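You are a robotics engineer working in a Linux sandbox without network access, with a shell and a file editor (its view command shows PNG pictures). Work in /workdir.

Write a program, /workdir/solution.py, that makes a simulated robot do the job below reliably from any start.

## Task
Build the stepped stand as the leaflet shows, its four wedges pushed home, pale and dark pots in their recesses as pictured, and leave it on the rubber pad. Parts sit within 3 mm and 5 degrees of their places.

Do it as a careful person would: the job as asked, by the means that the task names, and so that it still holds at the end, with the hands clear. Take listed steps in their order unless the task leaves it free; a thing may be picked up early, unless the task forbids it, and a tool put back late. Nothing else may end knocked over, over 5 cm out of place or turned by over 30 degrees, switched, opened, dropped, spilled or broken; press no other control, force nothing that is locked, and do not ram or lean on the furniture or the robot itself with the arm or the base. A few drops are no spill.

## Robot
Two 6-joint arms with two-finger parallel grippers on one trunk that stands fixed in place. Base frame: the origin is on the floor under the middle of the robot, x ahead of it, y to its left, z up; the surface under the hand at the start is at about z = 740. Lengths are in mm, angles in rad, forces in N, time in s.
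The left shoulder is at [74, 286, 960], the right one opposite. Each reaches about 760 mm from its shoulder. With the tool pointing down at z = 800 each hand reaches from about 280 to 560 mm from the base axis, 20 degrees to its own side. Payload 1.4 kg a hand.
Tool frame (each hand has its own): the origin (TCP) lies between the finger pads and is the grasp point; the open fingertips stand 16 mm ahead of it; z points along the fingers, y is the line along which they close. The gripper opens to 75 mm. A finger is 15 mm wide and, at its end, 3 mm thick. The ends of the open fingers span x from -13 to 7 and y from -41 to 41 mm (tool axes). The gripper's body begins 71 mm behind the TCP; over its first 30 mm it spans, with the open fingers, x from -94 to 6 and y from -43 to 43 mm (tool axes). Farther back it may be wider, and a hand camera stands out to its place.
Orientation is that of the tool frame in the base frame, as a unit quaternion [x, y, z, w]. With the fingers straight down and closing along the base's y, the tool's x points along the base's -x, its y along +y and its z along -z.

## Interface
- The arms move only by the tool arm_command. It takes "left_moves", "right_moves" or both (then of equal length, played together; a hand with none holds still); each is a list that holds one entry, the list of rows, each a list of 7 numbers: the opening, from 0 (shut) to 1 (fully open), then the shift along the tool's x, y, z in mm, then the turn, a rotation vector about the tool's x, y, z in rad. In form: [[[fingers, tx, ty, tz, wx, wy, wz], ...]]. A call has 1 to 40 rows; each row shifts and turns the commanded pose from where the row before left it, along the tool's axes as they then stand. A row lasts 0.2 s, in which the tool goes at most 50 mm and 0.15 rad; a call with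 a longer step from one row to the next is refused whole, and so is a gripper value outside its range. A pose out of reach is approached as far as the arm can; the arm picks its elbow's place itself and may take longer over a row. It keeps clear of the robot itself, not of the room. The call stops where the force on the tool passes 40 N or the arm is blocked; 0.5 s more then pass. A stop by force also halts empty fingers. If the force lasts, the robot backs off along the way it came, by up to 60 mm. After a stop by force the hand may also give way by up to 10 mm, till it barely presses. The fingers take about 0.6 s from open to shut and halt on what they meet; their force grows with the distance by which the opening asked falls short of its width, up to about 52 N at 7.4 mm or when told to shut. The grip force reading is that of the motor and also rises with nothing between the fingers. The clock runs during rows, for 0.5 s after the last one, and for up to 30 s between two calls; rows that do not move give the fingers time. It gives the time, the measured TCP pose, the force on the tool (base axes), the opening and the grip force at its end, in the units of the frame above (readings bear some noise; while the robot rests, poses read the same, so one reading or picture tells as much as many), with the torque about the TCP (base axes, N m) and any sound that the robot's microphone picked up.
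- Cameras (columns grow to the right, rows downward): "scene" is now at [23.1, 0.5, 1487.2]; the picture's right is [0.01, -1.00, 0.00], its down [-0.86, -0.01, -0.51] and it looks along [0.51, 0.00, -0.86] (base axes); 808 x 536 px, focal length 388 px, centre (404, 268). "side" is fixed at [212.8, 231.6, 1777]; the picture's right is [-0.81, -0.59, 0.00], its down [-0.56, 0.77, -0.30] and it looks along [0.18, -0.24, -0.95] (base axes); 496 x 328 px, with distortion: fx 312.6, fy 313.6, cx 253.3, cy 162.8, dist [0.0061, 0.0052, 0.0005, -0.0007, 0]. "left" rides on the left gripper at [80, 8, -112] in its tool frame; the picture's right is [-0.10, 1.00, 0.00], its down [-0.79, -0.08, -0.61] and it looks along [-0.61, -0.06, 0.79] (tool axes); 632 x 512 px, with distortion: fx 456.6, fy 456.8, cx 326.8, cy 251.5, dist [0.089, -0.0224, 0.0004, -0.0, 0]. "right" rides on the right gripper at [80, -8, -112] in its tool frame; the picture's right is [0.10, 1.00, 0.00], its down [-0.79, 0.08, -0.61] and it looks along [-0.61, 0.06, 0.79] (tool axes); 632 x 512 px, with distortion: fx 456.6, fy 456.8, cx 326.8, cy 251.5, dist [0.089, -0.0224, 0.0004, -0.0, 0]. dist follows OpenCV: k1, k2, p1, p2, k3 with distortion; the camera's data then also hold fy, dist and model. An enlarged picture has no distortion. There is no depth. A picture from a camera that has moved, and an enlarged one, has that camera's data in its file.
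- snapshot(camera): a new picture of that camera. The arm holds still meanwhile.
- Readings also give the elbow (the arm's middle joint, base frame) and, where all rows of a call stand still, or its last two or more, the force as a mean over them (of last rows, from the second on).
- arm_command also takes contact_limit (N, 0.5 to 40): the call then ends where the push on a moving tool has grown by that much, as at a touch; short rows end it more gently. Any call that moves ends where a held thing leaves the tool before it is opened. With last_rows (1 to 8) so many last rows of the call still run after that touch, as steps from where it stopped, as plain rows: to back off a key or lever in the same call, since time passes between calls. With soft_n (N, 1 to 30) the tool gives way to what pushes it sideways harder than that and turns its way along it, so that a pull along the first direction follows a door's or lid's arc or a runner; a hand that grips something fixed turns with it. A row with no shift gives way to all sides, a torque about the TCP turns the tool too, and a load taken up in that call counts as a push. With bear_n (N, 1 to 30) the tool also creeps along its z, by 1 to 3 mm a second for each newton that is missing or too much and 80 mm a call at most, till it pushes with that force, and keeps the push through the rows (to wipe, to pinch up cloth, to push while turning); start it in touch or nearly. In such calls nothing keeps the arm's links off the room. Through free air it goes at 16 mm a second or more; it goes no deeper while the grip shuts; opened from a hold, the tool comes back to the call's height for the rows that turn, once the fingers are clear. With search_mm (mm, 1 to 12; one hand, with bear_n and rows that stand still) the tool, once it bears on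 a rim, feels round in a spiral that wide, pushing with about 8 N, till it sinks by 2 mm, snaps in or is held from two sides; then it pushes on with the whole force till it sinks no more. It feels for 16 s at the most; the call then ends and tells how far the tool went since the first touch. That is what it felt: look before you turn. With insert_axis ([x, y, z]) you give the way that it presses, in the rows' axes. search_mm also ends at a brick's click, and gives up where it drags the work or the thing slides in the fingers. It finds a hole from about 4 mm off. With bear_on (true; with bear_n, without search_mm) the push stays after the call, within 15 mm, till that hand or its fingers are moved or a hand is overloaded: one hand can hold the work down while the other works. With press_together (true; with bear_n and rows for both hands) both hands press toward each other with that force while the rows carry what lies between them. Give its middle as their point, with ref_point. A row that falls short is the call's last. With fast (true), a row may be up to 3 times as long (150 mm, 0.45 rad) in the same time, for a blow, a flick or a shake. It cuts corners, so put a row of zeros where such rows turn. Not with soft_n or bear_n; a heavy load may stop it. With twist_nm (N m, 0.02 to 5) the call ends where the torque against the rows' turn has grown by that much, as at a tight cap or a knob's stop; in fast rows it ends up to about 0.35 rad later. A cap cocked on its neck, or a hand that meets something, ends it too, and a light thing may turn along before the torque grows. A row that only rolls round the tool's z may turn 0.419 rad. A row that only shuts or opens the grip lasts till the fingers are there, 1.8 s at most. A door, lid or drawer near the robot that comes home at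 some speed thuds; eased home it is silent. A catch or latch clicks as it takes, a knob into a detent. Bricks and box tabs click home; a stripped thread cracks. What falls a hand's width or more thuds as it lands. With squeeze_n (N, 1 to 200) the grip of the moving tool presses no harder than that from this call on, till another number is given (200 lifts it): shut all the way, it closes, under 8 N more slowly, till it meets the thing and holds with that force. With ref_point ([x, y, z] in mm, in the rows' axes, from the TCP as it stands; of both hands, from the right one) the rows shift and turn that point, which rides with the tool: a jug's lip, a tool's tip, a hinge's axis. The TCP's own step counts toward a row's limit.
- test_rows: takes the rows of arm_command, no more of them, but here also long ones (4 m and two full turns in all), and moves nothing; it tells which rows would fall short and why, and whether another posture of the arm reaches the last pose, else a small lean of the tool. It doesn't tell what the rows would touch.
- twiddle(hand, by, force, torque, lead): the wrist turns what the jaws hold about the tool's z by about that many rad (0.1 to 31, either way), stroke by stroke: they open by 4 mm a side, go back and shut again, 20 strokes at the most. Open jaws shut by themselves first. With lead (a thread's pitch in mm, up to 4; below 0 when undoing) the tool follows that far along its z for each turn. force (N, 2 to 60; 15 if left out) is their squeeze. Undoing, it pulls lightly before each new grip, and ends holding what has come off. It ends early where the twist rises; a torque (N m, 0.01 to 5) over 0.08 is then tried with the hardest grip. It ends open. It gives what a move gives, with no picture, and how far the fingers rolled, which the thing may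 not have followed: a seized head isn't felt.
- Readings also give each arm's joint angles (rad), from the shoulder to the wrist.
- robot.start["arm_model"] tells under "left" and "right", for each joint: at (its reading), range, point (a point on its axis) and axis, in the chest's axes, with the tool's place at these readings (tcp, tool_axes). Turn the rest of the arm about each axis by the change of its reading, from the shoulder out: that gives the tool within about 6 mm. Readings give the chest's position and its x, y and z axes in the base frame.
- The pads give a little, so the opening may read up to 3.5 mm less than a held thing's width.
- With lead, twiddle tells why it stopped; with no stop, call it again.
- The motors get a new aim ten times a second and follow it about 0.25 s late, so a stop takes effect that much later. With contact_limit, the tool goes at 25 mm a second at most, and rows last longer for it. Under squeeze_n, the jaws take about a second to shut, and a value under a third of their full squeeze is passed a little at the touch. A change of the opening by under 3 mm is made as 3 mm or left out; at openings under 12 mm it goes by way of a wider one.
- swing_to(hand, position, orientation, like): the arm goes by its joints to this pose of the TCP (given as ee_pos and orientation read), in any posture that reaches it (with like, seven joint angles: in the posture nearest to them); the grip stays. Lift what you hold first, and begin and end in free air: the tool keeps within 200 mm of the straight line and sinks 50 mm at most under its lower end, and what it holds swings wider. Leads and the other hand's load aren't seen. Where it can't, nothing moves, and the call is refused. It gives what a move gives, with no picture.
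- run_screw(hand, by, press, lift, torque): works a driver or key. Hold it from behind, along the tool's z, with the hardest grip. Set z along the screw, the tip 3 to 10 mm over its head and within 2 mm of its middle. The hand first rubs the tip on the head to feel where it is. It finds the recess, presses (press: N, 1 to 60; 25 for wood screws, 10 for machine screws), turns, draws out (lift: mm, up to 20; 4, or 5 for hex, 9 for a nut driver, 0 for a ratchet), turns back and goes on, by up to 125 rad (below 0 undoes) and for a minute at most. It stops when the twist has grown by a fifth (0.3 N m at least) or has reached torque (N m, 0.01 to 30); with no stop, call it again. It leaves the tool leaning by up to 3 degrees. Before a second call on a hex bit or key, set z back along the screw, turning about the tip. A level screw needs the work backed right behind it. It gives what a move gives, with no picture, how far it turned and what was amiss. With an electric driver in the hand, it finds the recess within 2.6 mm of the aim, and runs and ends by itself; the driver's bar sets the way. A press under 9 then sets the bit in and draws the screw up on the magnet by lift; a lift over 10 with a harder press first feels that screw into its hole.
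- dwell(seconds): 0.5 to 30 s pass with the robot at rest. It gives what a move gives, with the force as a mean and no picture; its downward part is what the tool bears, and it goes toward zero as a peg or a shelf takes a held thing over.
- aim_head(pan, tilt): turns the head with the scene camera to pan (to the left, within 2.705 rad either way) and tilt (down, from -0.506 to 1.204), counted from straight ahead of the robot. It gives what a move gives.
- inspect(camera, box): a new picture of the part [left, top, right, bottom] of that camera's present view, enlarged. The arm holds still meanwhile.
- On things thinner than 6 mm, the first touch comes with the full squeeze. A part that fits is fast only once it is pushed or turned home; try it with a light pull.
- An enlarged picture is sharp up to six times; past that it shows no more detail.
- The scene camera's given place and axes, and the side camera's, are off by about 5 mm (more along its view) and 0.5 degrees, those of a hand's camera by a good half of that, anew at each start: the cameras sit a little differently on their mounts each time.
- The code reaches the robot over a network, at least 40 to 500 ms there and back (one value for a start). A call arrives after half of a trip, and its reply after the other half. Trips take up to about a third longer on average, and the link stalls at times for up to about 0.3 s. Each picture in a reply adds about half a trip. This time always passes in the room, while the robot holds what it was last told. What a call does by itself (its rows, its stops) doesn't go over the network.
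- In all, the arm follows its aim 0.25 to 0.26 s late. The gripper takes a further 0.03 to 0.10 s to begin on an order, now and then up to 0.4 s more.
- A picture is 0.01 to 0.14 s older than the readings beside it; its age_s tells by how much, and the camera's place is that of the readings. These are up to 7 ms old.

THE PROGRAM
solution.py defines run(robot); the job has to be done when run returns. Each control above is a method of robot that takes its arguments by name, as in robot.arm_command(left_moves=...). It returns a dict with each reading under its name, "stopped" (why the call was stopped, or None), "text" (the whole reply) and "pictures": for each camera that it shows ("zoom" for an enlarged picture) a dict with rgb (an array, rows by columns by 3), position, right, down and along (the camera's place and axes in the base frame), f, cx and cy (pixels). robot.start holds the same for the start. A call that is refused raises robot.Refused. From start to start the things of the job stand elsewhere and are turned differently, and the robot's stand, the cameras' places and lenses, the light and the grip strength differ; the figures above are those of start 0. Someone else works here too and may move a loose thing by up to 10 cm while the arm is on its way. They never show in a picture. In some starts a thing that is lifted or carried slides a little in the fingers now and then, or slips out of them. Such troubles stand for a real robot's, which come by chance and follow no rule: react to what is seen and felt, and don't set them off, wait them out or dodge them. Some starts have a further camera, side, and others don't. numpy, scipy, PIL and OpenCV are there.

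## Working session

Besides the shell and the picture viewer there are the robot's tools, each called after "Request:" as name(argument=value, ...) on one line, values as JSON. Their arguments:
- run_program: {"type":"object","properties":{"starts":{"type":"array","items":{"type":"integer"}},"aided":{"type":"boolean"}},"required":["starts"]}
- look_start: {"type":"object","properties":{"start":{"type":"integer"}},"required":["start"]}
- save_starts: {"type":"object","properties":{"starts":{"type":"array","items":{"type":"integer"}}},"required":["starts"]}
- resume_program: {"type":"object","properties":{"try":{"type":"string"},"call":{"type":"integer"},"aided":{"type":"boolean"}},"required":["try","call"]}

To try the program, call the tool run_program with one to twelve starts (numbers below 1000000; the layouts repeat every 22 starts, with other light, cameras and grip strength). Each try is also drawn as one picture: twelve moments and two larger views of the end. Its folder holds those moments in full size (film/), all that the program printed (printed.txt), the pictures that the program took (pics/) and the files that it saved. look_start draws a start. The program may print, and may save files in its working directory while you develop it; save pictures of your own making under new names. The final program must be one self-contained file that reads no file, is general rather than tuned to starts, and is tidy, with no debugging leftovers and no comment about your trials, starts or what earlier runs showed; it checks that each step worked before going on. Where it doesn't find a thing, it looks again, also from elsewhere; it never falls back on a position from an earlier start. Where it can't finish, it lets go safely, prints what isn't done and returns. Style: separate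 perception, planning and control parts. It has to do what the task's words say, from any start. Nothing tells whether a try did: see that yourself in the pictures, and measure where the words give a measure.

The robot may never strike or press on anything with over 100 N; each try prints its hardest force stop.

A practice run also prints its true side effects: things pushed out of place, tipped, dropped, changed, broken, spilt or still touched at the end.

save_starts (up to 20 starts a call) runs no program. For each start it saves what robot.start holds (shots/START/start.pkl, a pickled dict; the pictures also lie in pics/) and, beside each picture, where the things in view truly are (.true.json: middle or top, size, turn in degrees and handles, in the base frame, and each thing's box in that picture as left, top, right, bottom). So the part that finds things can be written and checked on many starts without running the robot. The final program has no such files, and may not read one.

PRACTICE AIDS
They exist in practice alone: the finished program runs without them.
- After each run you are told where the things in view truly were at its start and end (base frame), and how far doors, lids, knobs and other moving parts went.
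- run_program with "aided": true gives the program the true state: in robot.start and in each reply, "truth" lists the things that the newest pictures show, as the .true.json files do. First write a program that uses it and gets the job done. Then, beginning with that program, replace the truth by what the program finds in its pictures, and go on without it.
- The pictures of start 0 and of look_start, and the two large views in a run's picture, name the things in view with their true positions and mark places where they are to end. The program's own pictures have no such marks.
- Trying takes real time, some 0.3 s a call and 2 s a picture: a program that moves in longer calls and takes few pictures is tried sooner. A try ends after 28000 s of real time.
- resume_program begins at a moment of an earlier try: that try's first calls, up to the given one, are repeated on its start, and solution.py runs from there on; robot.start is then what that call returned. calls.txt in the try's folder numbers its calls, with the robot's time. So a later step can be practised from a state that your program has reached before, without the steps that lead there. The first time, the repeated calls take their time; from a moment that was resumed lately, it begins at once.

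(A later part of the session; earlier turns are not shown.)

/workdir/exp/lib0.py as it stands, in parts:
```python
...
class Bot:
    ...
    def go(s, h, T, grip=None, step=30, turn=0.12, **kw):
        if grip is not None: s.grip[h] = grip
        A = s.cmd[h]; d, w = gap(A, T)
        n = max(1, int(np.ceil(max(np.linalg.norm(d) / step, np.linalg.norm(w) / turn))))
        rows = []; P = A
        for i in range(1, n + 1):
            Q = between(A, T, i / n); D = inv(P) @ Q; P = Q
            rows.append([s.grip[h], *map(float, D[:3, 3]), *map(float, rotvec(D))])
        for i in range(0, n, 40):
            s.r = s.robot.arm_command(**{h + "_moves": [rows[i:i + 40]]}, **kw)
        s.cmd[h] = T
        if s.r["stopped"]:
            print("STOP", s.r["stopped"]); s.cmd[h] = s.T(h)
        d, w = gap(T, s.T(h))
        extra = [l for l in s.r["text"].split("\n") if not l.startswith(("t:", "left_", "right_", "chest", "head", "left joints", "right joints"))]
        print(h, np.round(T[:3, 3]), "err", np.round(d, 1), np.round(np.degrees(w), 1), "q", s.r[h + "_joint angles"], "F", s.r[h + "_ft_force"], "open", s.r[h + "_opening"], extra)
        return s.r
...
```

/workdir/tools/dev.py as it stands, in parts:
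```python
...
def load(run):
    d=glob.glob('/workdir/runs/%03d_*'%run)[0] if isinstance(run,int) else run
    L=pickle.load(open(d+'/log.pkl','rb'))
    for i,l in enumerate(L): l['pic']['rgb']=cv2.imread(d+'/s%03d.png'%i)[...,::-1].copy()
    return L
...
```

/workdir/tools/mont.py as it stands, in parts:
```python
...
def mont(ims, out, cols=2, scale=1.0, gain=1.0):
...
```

View /workdir/runs/006_start0/s000.png

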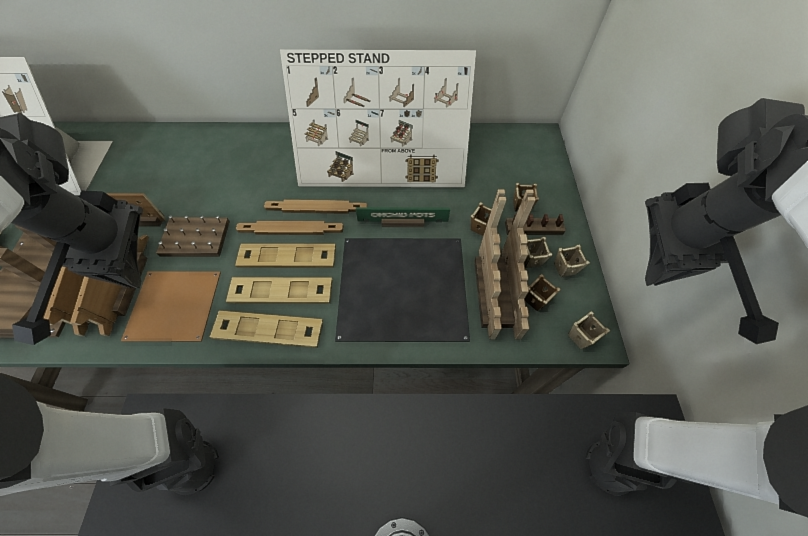

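```bash
cd /workdir; cat tools/mont.py tools/rect.py tools/scene7.py tools/t2.py; tail -5 solution.py; grep -n TOUR solution.py; ls runs/006_start0 | head -20; python -c "
import json;d=json.load(open('shots/0/pics/000_scene.true.json'));print(json.dumps(d)[:2500])"
```

```text
import sys, cv2, numpy as np
def mont(ims, out, cols=2, scale=1.0, gain=1.0):
    ims=[cv2.imread(i) if isinstance(i,str) else i for i in ims]
    ims=[cv2.resize(i,None,fx=scale,fy=scale,interpolation=cv2.INTER_AREA if scale<1 else cv2.INTER_CUBIC) for i in ims]
    H=max(i.shape[0] for i in ims); W=max(i.shape[1] for i in ims)
    rows=(len(ims)+cols-1)//cols
    o=np.zeros((rows*H,cols*W,3),np.uint8)
    for k,i in enumerate(ims):
        o[k//cols*H:k//cols*H+i.shape[0],k%cols*W:k%cols*W+i.shape[1]]=i
    if gain!=1: o=np.clip(255*(o/255.)**(1/gain),0,255).astype(np.uint8)
    cv2.imwrite(out,o)
if __name__=="__main__":
    mont(sys.argv[5:],sys.argv[1],int(sys.argv[2]),float(sys.argv[3]),float(sys.argv[4]))
import sys; sys.path.insert(0,'/workdir/src')
from a_geom import *
import pickle
from scipy.optimize import least_squares
def camT(p): 
    R=np.array([p['right'],p['down'],p['along']]).T
    u,_,vt=np.linalg.svd(R); return pose(p['position'],u@vt)
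def proj(p,T,P):
    q=apply(inv(T),P); x=q[...,0]/q[...,2]; y=q[...,1]/q[...,2]
    if 'dist' in p:
        k1,k2,p1,p2,k3=p['dist']; r2=x*x+y*y; s=1+k1*r2+k2*r2*r2+k3*r2**3
        x,y=x*s+2*p1*x*y+p2*(r2+2*x*x), y*s+p1*(r2+2*y*y)+2*p2*x*y
    return np.stack([p['f']*x+p['cx']-.5,p.get('fy',p['f'])*y+p['cy']-.5],-1)
def rectify(img,p,T,O,U,V,ur,vr,ppm=6,grid=10,gain=1.3):
    u=np.arange(ur[0]*ppm,ur[1]*ppm+1)/ppm; v=np.arange(vr[1]*ppm,vr[0]*ppm-1,-1)/ppm
    P=np.asarray(O,float)+u[None,:,None]*np.asarray(U,float)+v[:,None,None]*np.asarray(V,float)
    uv=proj(p,T,P).astype(np.float32)
    o=cv2.remap(img,uv[...,0],uv[...,1],cv2.INTER_CUBIC)
    o=np.clip(255*(o/255.)**(1/gain),0,255).astype(np.uint8)
    for a in range(-300,301,grid):
        for b in range(-300,301,grid):
            x=int((a-ur[0])*ppm); y=int((vr[1]-b)*ppm)
            if 0<=x<o.shape[1] and 0<=y<o.shape[0]: cv2.drawMarker(o,(x,y),(255,0,0),cv2.MARKER_CROSS,5,1)
        x=int((a-ur[0])*ppm); y=int((vr[1]-a)*ppm)
        cv2.putText(o,str(a),(x-8,10),0,0.35,(255,255,255)); cv2.putText(o,str(a),(0,y+3),0,0.35,(255,255,255))
    return o
def solve(obs,T0,sp=5,sr=0.009,s=0.7):
    def mk(x): return pose(T0[:3,3]+x[:3],rot(x[3:])@T0[:3,:3])
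    def f(x): return np.concatenate([(proj(p,mk(x),np.array(P,float))-np.array(uv))/s for p,P,uv in obs]+[x[:3]/sp,x[3:]/sr])
    r=least_squares(f,np.zeros(6),x_scale=[1,1,1,.001,.001,.001]); print('corr',np.round(r.x[:3],1),np.round(np.degrees(r.x[3:]),2),'res',np.round(r.fun[:-6]*s,1)); return mk(r.x)
from dev import *
P=pose((415,0,744))
pad=Body('pad',PAD,P); table=Body('table',TABLE,P)
flat=spread((1,1,0.01),(0.01,0.01,0.5))
def at(n,s,p,yaw=0,d=flat): return Body(n,s,pose(p,rot(Z*np.radians(yaw))),doubt=d)
shelves=[at('shelf',SHELF,(314.7,262.1,740)),at('shelf',SHELF,(402.8,262.1,740)),at('shelf',SHELF,(484.4,274,740),-3.6)]
strs=[at('str',STRETCHER,(567.2,265.2,746)),at('str',STRETCHER,(621.4,272.7,746),-3.4)]
boards=[at('board',BOARD,(399.4,-179,745),d=spread((1,1,.01),(1,.01,.3))),at('board',BOARD,(399.4,-231.1,745),d=spread((1,1,.01),(1,.01,.3)))]
pots=[at('pot',POT,(307,-285.4,740),-104.5),at('pot',POT,(318.6,-389.2,740),-15),at('pot',POT,(389.3,-308.7,740),-79),at('pot',POT,(571.4,-187.4,740),27)]
wedges=[at('wedge',WEDGE,(570,y,745),d=spread((1,.5,.01),(1,1,1))) for y in (-259,-293,-327,-361)]
fix=[at('rack',RACK,(399,-205,740)),at('wh',WEDGE_HOLDER,(570,-310,740))]
room=[pad,table]+shelves+strs+boards+pots+wedges+fix
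def read_pose(r, h): return pose(r[h + "_ee_pos"], Rotation.from_quat(r[h + "_orientation"]).as_matrix())
def hand(l,h):
    T=read_pose(l['r'],h); tool=Body('tool',PALM,T,doubt=spread(8,2.5))
    cam=Body('cam',None,inv(T)@camT(l['pic']),tool,spread(2.5,0.25)); o=l['r'][h+'_opening']/2
    F2=Shape(FINGER.solids*(1,-1,1),GREY,1.5)
    fs=[Body('f',FINGER,pose((0,o,0)),tool),Body('f',F2,pose((0,-o,0)),tool)]
    return tool,cam,fs
from scene7 import *
L=load(4); o=[]
for i in (7,8,9,11,12,14,15,18,20):
    l=L[i]; h=l['cam']; tool,cam,fs=hand(l,h); v=View(l['pic'],cam); R=room+fs+[tool]
    t=time.time(); f=Fit([v],[pad]+shelves+strs+boards+wedges,[tool],R).solve()
    d,w=gap(read_pose(l['r'],h),tool.T)
    print(i,h,'%.2fs'%(time.time()-t),np.round(f.support(),2),d,np.degrees(w),np.sqrt(np.diag(f.posterior))[:3])
    f.seen=f.seen+fs; f._gather(6); f.votes=f._match(np.zeros(len(f.J)),1.2)[1]
    o.append(draw(f,v))
mont(o,'/workdir/pics/a.png',3,0.9)
                T = tool(p, yaw, (a * np.cos(np.radians(yaw)), a * np.sin(np.radians(yaw))))
                if min(K[h].slack(between(b.cmd[h], T, s)) for s in np.linspace(0.1, 1, 10)) < 0.05: continue
                n += 1; b.go(h, T); b.shot(h)
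                if n % 4 == 0: b.go(h, shifted(T, rng.normal(0, 3, 3))); b.shot(h)
            if h == "left": b.go(h, tool((350, pad[1] + 200, 950), 0, (15, 0))); b.go("left", tool((300, 400, 985), 0, (15, 0)))
192:TOUR=False
207:    if TOUR:
calls.txt
film
film.png
log.pkl
pics
printed.txt
s000.png
s001.png
s002.png
s003.png
s004.png
s005.png
s006.png
s007.png
s008.png
s009.png
s010.png
s011.png
s012.png
s013.png
{"time_s": 0.0, "things": [{"name": "rubber pad", "top": [415.0, 0.0, 744.0], "size": [270.0, 250.0], "yaw": -90.0}, {"name": "stepped side board", "centre": [399.0, -179.0, 847.0], "size": [211.0, 205.0, 12.0], "yaw": 0.0, "tilt": 90, "foot_top_z": [745.0, 950.0], "box": [481, 192, 508, 342]}, {"name": "stepped side board", "centre": [399.0, -231.0, 847.0], "size": [211.0, 205.0, 12.0], "yaw": 0.0, "tilt": 90, "foot_top_z": [745.0, 950.0], "box": [504, 212, 533, 342]}, {"name": "tenoned stretcher", "centre": [567.0, 265.0, 746.0], "size": [248.0, 32.0, 12.0], "yaw": -90.0, "tilt": 0, "foot_top_z": [740.0, 752.0], "box": [305, 226, 345, 236]}, {"name": "tenoned stretcher", "centre": [631.0, 211.0, 746.0], "size": [248.0, 32.0, 12.0], "yaw": -91.0, "tilt": 0, "foot_top_z": [740.0, 752.0]}, {"name": "wedge", "centre": [570.0, -259.0, 765.0], "size": [20.0, 7.0, 40.0], "yaw": 0.0, "tilt": 0, "foot_top_z": [745.0, 785.0]}, {"name": "wedge", "centre": [570.0, -293.0, 765.0], "size": [20.0, 7.0, 40.0], "yaw": 0.0, "tilt": 0, "foot_top_z": [745.0, 785.0], "box": [530, 216, 536, 229]}, {"name": "wedge", "centre": [570.0, -361.0, 765.0], "size": [20.0, 7.0, 40.0], "yaw": 0.0, "tilt": 0, "foot_top_z": [745.0, 785.0]}, {"name": "step shelf", "centre": [316.0, 274.0, 745.0], "size": [216.0, 58.0, 10.0], "yaw": -95.0, "tilt": 0, "foot_top_z": [740.0, 750.0], "box": [211, 311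, 324, 349]}, {"name": "pale little pot", "centre": [301.0, -360.0, 768.0], "size": [48.0, 48.0, 55.0], "yaw": 123.0, "tilt": 0, "foot_top_z": [740.0, 795.0], "box": [569, 314, 612, 352]}, {"name": "dark little pot", "centre": [572.0, -185.0, 768.0], "size": [48.0, 48.0, 55.0], "yaw": -32.0, "tilt": 0, "foot_top_z": [740.0, 795.0], "box": [472, 204, 494, 238]}, {"name": "step shelf", "centre": [403.0, 262.0, 745.0], "size": [216.0, 58.0, 10.0], "yaw": -90.0, "tilt": 0, "foot_top_z": [740.0, 750.0], "box": [228, 278, 332, 305]}, {"name": "dark little pot", "centre": [383.0, -283.0, 768.0], "size": [48.0, 48.0, 55.0], "yaw": 42.0, "tilt": 0, "foot_top_z": [740.0, 795.0], "box": [526, 277, 562, 314]}, {"name": "pale little pot", "centre": [461.0, -361.0, 768.0], "size": [48.0, 48.0, 55.0], "yaw": -78.0, "tilt": 0, "foot_top_z": [740.0, 795.0], "box": [556, 250, 591, 280]}, {"name": "step shelf", "centre": [491.0, 262.0, 745.0], "size": [216.0, 58.0, 10.0], "yaw": -90.0, "tilt": 0, "foot_top_z": [740.0, 750.0], "box": [237, 245, 334, 269]}, {"name": "pale little pot", "centre": [483.0, -289.0, 768.0], "
```

```bash
cd /workdir; sed -i 's/^        print(h, np.round(T\[:3, 3\]), "err"/        if not globals().get("QUIET"): print(h, np.round(T[:3, 3]), "err"/' exp/lib0.py; (cat src/a_geom.py src/b_kin.py exp/lib0.py; echo "TOUR=False; QUIET=True"; cat exp/e3.py) > solution.py; python -c "import ast;ast.parse(open('solution.py').read())"
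```

```text
(no output)
```

Request:
run_program(starts=[3,5,6,9,10,11,12], aided=true)

```text
start 3: the program ran to its end; ended at 7 s after 9 calls; force stops 0; side effects: none; picture: runs/007_start3/film.png
truly, at the start (base frame, mm): rubber pad top [315.0, -100.0, 744.0], turned -90.0 degrees; stepped side board middle [300.0, -279.0, 847.0], turned 0.0 degrees; stepped side board middle [300.0, -331.0, 847.0], turned 0.0 degrees; tenoned stretcher middle [468.0, 171.0, 746.0], turned -89.0 degrees; tenoned stretcher middle [570.0, 92.0, 746.0], turned -90.0 degrees; wedge middle [470.0, -359.0, 765.0], turned 0.0 degrees; wedge middle [470.0, -393.0, 765.0], turned 0.0 degrees; wedge middle [470.0, -427.0, 765.0], turned 0.0 degrees; wedge middle [470.0, -461.0, 765.0], turned 0.0 degrees; step shelf middle [210.0, 168.0, 745.0], turned -89.0 degrees; pale little pot middle [278.0, -419.0, 768.0], turned -81.0 degrees; dark little pot middle [204.0, -498.0, 768.0], turned 30.0 degrees; step shelf middle [303.0, 163.0, 745.0], turned -94.0 degrees; dark little pot middle [383.0, -411.0, 768.0], turned 62.0 degrees; pale little pot middle [380.0, -508.0, 768.0], turned 32.0 degrees; step shelf middle [391.0, 162.0, 745.0], turned -90.0 degrees
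truly, at the end (base frame, mm): rubber pad top [315.0, -100.0, 744.0], turned -90.0 degrees; stepped side board middle [300.0, -279.0, 847.0], turned 0.0 degrees; stepped side board middle [300.0, -331.0, 847.0], turned 0.0 degrees; tenoned stretcher middle [468.0, 171.0, 746.0], turned -89.0 degrees; tenoned stretcher middle [570.0, 92.0, 746.0], turned -90.0 degrees; wedge middle [470.0, -359.0, 765.0], turned 0.0 degrees; wedge middle [470.0, -393.0, 765.0], turned 0.0 degrees; wedge middle [470.0, -427.0, 765.0], turned 0.0 degrees; wedge middle [470.0, -461.0, 765.0], turned 0.0 degrees; step shelf middle [210.0, 168.0, 745.0], turned -89.0 degrees; pale little pot middle [278.0, -419.0, 768.0], turned -81.0 degrees; dark little pot middle [204.0, -498.0, 768.0], turned 30.0 degrees; step shelf middle [303.0, 163.0, 745.0], turned -94.0 degrees; dark little pot middle [383.0, -411.0, 768.0], turned 62.0 degrees; pale little pot middle [380.0, -508.0, 768.0], turned 32.0 degrees; step shelf middle [391.0, 162.0, 745.0], turned -90.0 degrees

start 5: the program ran to its end; ended at 6 s after 9 calls; force stops 0; side effects: none; picture: runs/007_start5/film.png
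truly, at the start (base frame, mm): rubber pad top [365.0, -50.0, 744.0], turned -90.0 degrees; stepped side board middle [349.0, -229.0, 847.0], turned 0.0 degrees; stepped side board middle [349.0, -281.0, 847.0], turned 0.0 degrees; tenoned stretcher middle [523.0, 224.0, 746.0], turned -87.0 degrees; tenoned stretcher middle [589.0, 195.0, 746.0], turned -89.0 degrees; wedge middle [520.0, -309.0, 765.0], turned 0.0 degrees; wedge middle [520.0, -343.0, 765.0], turned 0.0 degrees; wedge middle [520.0, -377.0, 765.0], turned 0.0 degrees; wedge middle [520.0, -411.0, 765.0], turned 0.0 degrees; step shelf middle [272.0, 215.0, 745.0], turned -89.0 degrees; pale little pot middle [517.0, -240.0, 768.0], turned -29.0 degrees; dark little pot middle [264.0, -463.0, 768.0], turned 173.0 degrees; step shelf middle [360.0, 223.0, 745.0], turned -89.0 degrees; dark little pot middle [639.0, -312.0, 768.0], turned -27.0 degrees; pale little pot middle [387.0, -395.0, 768.0], turned -32.0 degrees; step shelf middle [441.0, 212.0, 745.0], turned -90.0 degrees
truly, at the end (base frame, mm): rubber pad top [365.0, -50.0, 744.0], turned -90.0 degrees; stepped side board middle [349.0, -229.0, 847.0], turned 0.0 degrees; stepped side board middle [349.0, -281.0, 847.0], turned 0.0 degrees; tenoned stretcher middle [523.0, 224.0, 746.0], turned -87.0 degrees; tenoned stretcher middle [589.0, 195.0, 746.0], turned -89.0 degrees; wedge middle [520.0, -309.0, 765.0], turned 0.0 degrees; wedge middle [520.0, -343.0, 765.0], turned 0.0 degrees; wedge middle [520.0, -377.0, 765.0], turned 0.0 degrees; wedge middle [520.0, -411.0, 765.0], turned 0.0 degrees; step shelf middle [272.0, 215.0, 745.0], turned -89.0 degrees; pale little pot middle [517.0, -240.0, 768.0], turned -29.0 degrees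; dark little pot middle [264.0, -463.0, 768.0], turned 173.0 degrees; step shelf middle [360.0, 223.0, 745.0], turned -89.0 degrees; dark little pot middle [639.0, -312.0, 768.0], turned -27.0 degrees; pale little pot middle [387.0, -395.0, 768.0], turned -32.0 degrees; step shelf middle [441.0, 212.0, 745.0], turned -90.0 degrees

start 6: the program ran to its end; ended at 7 s after 9 calls; force stops 0; side effects: none; picture: runs/007_start6/film.png
truly, at the start (base frame, mm): rubber pad top [365.0, 0.0, 744.0], turned -90.0 degrees; stepped side board middle [349.0, -179.0, 847.0], turned 0.0 degrees; stepped side board middle [349.0, -231.0, 847.0], turned 0.0 degrees; tenoned stretcher middle [522.0, 248.0, 746.0], turned -87.0 degrees; tenoned stretcher middle [577.0, 299.0, 746.0], turned -91.0 degrees; wedge middle [520.0, -259.0, 765.0], turned 0.0 degrees; wedge middle [520.0, -293.0, 765.0], turned 0.0 degrees; wedge middle [520.0, -327.0, 765.0], turned 0.0 degrees; wedge middle [520.0, -361.0, 765.0], turned 0.0 degrees; step shelf middle [246.0, 261.0, 745.0], turned -91.0 degrees; pale little pot middle [549.0, -188.0, 768.0], turned -72.0 degrees; dark little pot middle [262.0, -300.0, 768.0], turned 67.0 degrees; step shelf middle [353.0, 260.0, 745.0], turned -91.0 degrees; dark little pot middle [613.0, -289.0, 768.0], turned 17.0 degrees; pale little pot middle [358.0, -325.0, 768.0], turned -67.0 degrees; step shelf middle [442.0, 291.0, 745.0], turned -96.0 degrees
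truly, at the end (base frame, mm): rubber pad top [365.0, 0.0, 744.0], turned -90.0 degrees; stepped side board middle [349.0, -179.0, 847.0], turned 0.0 degrees; stepped side board middle [349.0, -231.0, 847.0], turned 0.0 degrees; tenoned stretcher middle [522.0, 248.0, 746.0], turned -87.0 degrees; tenoned stretcher middle [577.0, 299.0, 746.0], turned -91.0 degrees; wedge middle [520.0, -259.0, 765.0], turned 0.0 degrees; wedge middle [520.0, -293.0, 765.0], turned 0.0 degrees; wedge middle [520.0, -327.0, 765.0], turned 0.0 degrees; wedge middle [520.0, -361.0, 765.0], turned 0.0 degrees; step shelf middle [246.0, 261.0, 745.0], turned -91.0 degrees; pale little pot middle [549.0, -188.0, 768.0], turned -72.0 degrees; dark little pot middle [262.0, -300.0, 768.0], turned 67.0 degrees; step shelf middle [353.0, 260.0, 745.0], turned -91.0 degrees; dark little pot middle [613.0, -289.0, 768.0], turned 17.0 degrees; pale little pot middle [358.0, -325.0, 768.0], turned -67.0 degrees; step shelf middle [442.0, 291.0, 745.0], turned -96.0 degrees

start 9: the program ran to its end; ended at 10 s after 9 calls; force stops 0; side effects: none; picture: runs/007_start9/film.png
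truly, at the start (base frame, mm): rubber pad top [365.0, -50.0, 744.0], turned -90.0 degrees; stepped side board middle [350.0, -229.0, 847.0], turned 0.0 degrees; stepped side board middle [350.0, -281.0, 847.0], turned 0.0 degrees; tenoned stretcher middle [518.0, 220.0, 746.0], turned -89.0 degrees; tenoned stretcher middle [587.0, 159.0, 746.0], turned -87.0 degrees; wedge middle [520.0, -309.0, 765.0], turned 0.0 degrees; wedge middle [520.0, -343.0, 765.0], turned 0.0 degrees; wedge middle [520.0, -377.0, 765.0], turned 0.0 degrees; wedge middle [520.0, -411.0, 765.0], turned 0.0 degrees; step shelf middle [277.0, 212.0, 745.0], turned -90.0 degrees; pale little pot middle [331.0, -331.0, 768.0], turned -9.0 degrees; dark little pot middle [239.0, -341.0, 768.0], turned -83.0 degrees; step shelf middle [358.0, 210.0, 745.0], turned -87.0 degrees; dark little pot middle [587.0, -359.0, 768.0], turned -89.0 degrees; pale little pot middle [408.0, -434.0, 768.0], turned 117.0 degrees; step shelf middle [442.0, 223.0, 745.0], turned -89.0 degrees
truly, at the end (base frame, mm): rubber pad top [365.0, -50.0, 744.0], turned -90.0 degrees; stepped side board middle [350.0, -229.0, 847.0], turned 0.0 degrees; stepped side board middle [350.0, -281.0, 847.0], turned 0.0 degrees; tenoned stretcher middle [518.0, 220.0, 746.0], turned -89.0 degrees; tenoned stretcher middle [587.0, 159.0, 746.0], turned -87.0 degrees; wedge middle [520.0, -309.0, 765.0], turned 0.0 degrees; wedge middle [520.0, -343.0, 765.0], turned 0.0 degrees; wedge middle [520.0, -377.0, 765.0], turned 0.0 degrees; wedge middle [520.0, -411.0, 765.0], turned 0.0 degrees; step shelf middle [277.0, 212.0, 745.0], turned -90.0 degrees; pale little pot middle [331.0, -331.0, 768.0], turned -9.0 degrees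; dark little pot middle [239.0, -341.0, 768.0], turned -83.0 degrees; step shelf middle [358.0, 210.0, 745.0], turned -87.0 degrees; dark little pot middle [587.0, -359.0, 768.0], turned -89.0 degrees; pale little pot middle [408.0, -434.0, 768.0], turned 117.0 degrees; step shelf middle [442.0, 223.0, 745.0], turned -89.0 degrees

start 10: the program ran to its end; ended at 7 s after 9 calls; force stops 0; side effects: none; picture: runs/007_start10/film.png
truly, at the start (base frame, mm): rubber pad top [415.0, -50.0, 744.0], turned -90.0 degrees; stepped side board middle [400.0, -229.0, 847.0], turned 0.0 degrees; stepped side board middle [400.0, -281.0, 847.0], turned 0.0 degrees; tenoned stretcher middle [557.0, 102.0, 746.0], turned 89.0 degrees; tenoned stretcher middle [651.0, 254.0, 746.0], turned -87.0 degrees; wedge middle [570.0, -309.0, 765.0], turned 0.0 degrees; wedge middle [570.0, -343.0, 765.0], turned 0.0 degrees; wedge middle [570.0, -377.0, 765.0], turned 0.0 degrees; step shelf middle [323.0, 210.0, 745.0], turned -87.0 degrees; pale little pot middle [313.0, -376.0, 768.0], turned 46.0 degrees; dark little pot middle [307.0, -465.0, 768.0], turned -101.0 degrees; step shelf middle [413.0, 210.0, 745.0], turned -88.0 degrees; dark little pot middle [702.0, -420.0, 768.0], turned 166.0 degrees; pale little pot middle [395.0, -427.0, 768.0], turned -107.0 degrees; step shelf middle [494.0, 232.0, 745.0], turned -90.0 degrees; pale little pot middle [485.0, -377.0, 768.0], turned 68.0 degrees
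truly, at the end (base frame, mm): rubber pad top [415.0, -50.0, 744.0], turned -90.0 degrees; stepped side board middle [400.0, -229.0, 847.0], turned 0.0 degrees; stepped side board middle [400.0, -281.0, 847.0], turned 0.0 degrees; tenoned stretcher middle [557.0, 102.0, 746.0], turned 89.0 degrees; tenoned stretcher middle [651.0, 254.0, 746.0], turned -87.0 degrees; wedge middle [570.0, -309.0, 765.0], turned 0.0 degrees; wedge middle [570.0, -343.0, 765.0], turned 0.0 degrees; wedge middle [570.0, -377.0, 765.0], turned 0.0 degrees; wedge middle [570.0, -411.0, 765.0], turned 0.0 degrees; step shelf middle [323.0, 210.0, 745.0], turned -87.0 degrees; pale little pot middle [313.0, -376.0, 768.0], turned 46.0 degrees; dark little pot middle [307.0, -465.0, 768.0], turned -101.0 degrees; step shelf middle [413.0, 210.0, 745.0], turned -88.0 degrees; dark little pot middle [702.0, -420.0, 768.0], turned 166.0 degrees; pale little pot middle [395.0, -427.0, 768.0], turned -107.0 degrees; step shelf middle [494.0, 232.0, 745.0], turned -90.0 degrees

start 11: the program ran to its end; ended at 8 s after 9 calls; force stops 0; side effects: none; picture: runs/007_start11/film.png
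truly, at the start (base frame, mm): rubber pad top [415.0, 0.0, 744.0], turned -90.0 degrees; stepped side board middle [399.0, -179.0, 847.0], turned 0.0 degrees; stepped side board middle [399.0, -231.0, 847.0], turned 0.0 degrees; tenoned stretcher middle [570.0, 251.0, 746.0], turned -90.0 degrees; tenoned stretcher middle [641.0, 313.0, 746.0], turned -93.0 degrees; wedge middle [570.0, -259.0, 765.0], turned 0.0 degrees; wedge middle [570.0, -293.0, 765.0], turned 0.0 degrees; wedge middle [570.0, -327.0, 765.0], turned 0.0 degrees; wedge middle [570.0, -361.0, 765.0], turned 0.0 degrees; step shelf middle [307.0, 271.0, 745.0], turned -85.0 degrees; pale little pot middle [295.0, -314.0, 768.0], turned -76.0 degrees; dark little pot middle [285.0, -396.0, 768.0], turned -140.0 degrees; step shelf middle [403.0, 262.0, 745.0], turned -90.0 degrees; dark little pot middle [401.0, -377.0, 768.0], turned 66.0 degrees; pale little pot middle [721.0, -379.0, 768.0], turned -23.0 degrees; step shelf middle [497.0, 269.0, 745.0], turned -85.0 degrees
truly, at the end (base frame, mm): rubber pad top [415.0, 0.0, 744.0], turned -90.0 degrees; stepped side board middle [399.0, -179.0, 847.0], turned 0.0 degrees; stepped side board middle [399.0, -231.0, 847.0], turned 0.0 degrees; tenoned stretcher middle [570.0, 251.0, 746.0], turned -90.0 degrees; tenoned stretcher middle [641.0, 313.0, 746.0], turned -93.0 degrees; wedge middle [570.0, -259.0, 765.0], turned 0.0 degrees; wedge middle [570.0, -293.0, 765.0], turned 0.0 degrees; wedge middle [570.0, -327.0, 765.0], turned 0.0 degrees; wedge middle [570.0, -361.0, 765.0], turned 0.0 degrees; step shelf middle [307.0, 271.0, 745.0], turned -85.0 degrees; pale little pot middle [295.0, -314.0, 768.0], turned -76.0 degrees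; dark little pot middle [285.0, -396.0, 768.0], turned -140.0 degrees; step shelf middle [403.0, 262.0, 745.0], turned -90.0 degrees; dark little pot middle [401.0, -377.0, 768.0], turned 66.0 degrees; pale little pot middle [721.0, -379.0, 768.0], turned -23.0 degrees; step shelf middle [497.0, 269.0, 745.0], turned -85.0 degrees

start 12: the program ran to its end; ended at 7 s after 9 calls; force stops 0; side effects: none; picture: runs/007_start12/film.png
truly, at the start (base frame, mm): rubber pad top [415.0, -50.0, 744.0], turned -90.0 degrees; stepped side board middle [400.0, -229.0, 847.0], turned 0.0 degrees; stepped side board middle [400.0, -281.0, 847.0], turned 0.0 degrees; tenoned stretcher middle [573.0, 209.0, 746.0], turned -93.0 degrees; tenoned stretcher middle [629.0, 215.0, 746.0], turned -90.0 degrees; wedge middle [570.0, -309.0, 765.0], turned 0.0 degrees; wedge middle [570.0, -343.0, 765.0], turned 0.0 degrees; wedge middle [570.0, -377.0, 765.0], turned 0.0 degrees; wedge middle [570.0, -411.0, 765.0], turned 0.0 degrees; step shelf middle [311.0, 222.0, 745.0], turned -87.0 degrees; pale little pot middle [380.0, -372.0, 768.0], turned -85.0 degrees; dark little pot middle [294.0, -399.0, 768.0], turned -113.0 degrees; step shelf middle [410.0, 225.0, 745.0], turned -91.0 degrees; dark little pot middle [567.0, -462.0, 768.0], turned -108.0 degrees; pale little pot middle [475.0, -443.0, 768.0], turned -167.0 degrees; step shelf middle [491.0, 212.0, 745.0], turned -90.0 degrees
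truly, at the end (base frame, mm): rubber pad top [415.0, -50.0, 744.0], turned -90.0 degrees; stepped side board middle [400.0, -229.0, 847.0], turned 0.0 degrees; stepped side board middle [400.0, -281.0, 847.0], turned 0.0 degrees; tenoned stretcher middle [573.0, 209.0, 746.0], turned -93.0 degrees; tenoned stretcher middle [629.0, 215.0, 746.0], turned -90.0 degrees; wedge middle [570.0, -309.0, 765.0], turned 0.0 degrees; wedge middle [570.0, -343.0, 765.0], turned 0.0 degrees; wedge middle [570.0, -377.0, 765.0], turned 0.0 degrees; wedge middle [570.0, -411.0, 765.0], turned 0.0 degrees; step shelf middle [311.0, 222.0, 745.0], turned -87.0 degrees; pale little pot middle [380.0, -372.0, 768.0], turned -85.0 degrees; dark little pot middle [294.0, -399.0, 768.0], turned -113.0 degrees; step shelf middle [410.0, 225.0, 745.0], turned -91.0 degrees; dark little pot middle [567.0, -462.0, 768.0], turned -108.0 degrees; pale little pot middle [475.0, -443.0, 768.0], turned -167.0 degrees; step shelf middle [491.0, 212.0, 745.0], turned -90.0 degrees
```

```bash
cd /workdir; python tools/mont.py pics/a.png 5 0.4 1.0 $(ls runs/00[67]_*/s005.png); ls runs/00[67]_*/s005.png | tr '\n' ' '
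```

```text
runs/006_start0/s005.png runs/006_start1/s005.png runs/006_start2/s005.png runs/006_start4/s005.png runs/006_start7/s005.png runs/006_start8/s005.png runs/007_start10/s005.png runs/007_start11/s005.png runs/007_start12/s005.png runs/007_start3/s005.png runs/007_start5/s005.png runs/007_start6/s005.png runs/007_start9/s005.png 
```

View /workdir/pics/a.png

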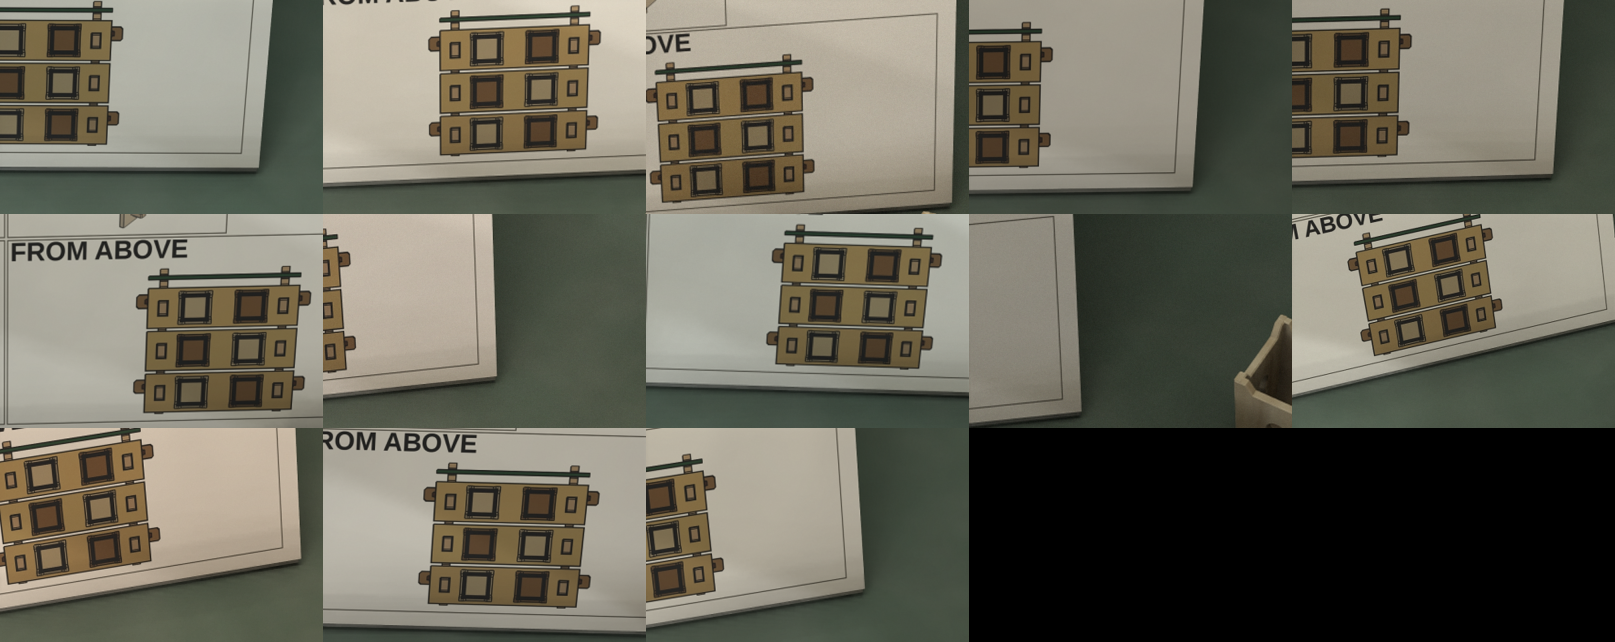

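```bash
cd /workdir; python tools/mont.py pics/a.png 4 0.55 1.0 $(ls runs/00[67]_*/s004.png | tail -12); python - <<'E'
import sys; sys.path.insert(0,'tools')
from mont import mont
import glob,cv2
fs=sorted(glob.glob('runs/00[67]_*/s000.png'))[1:]
mont([cv2.imread(f)[30:480,100:740] for f in fs],'pics/b.png',3,0.85)
E
```

```text
(no output)
```

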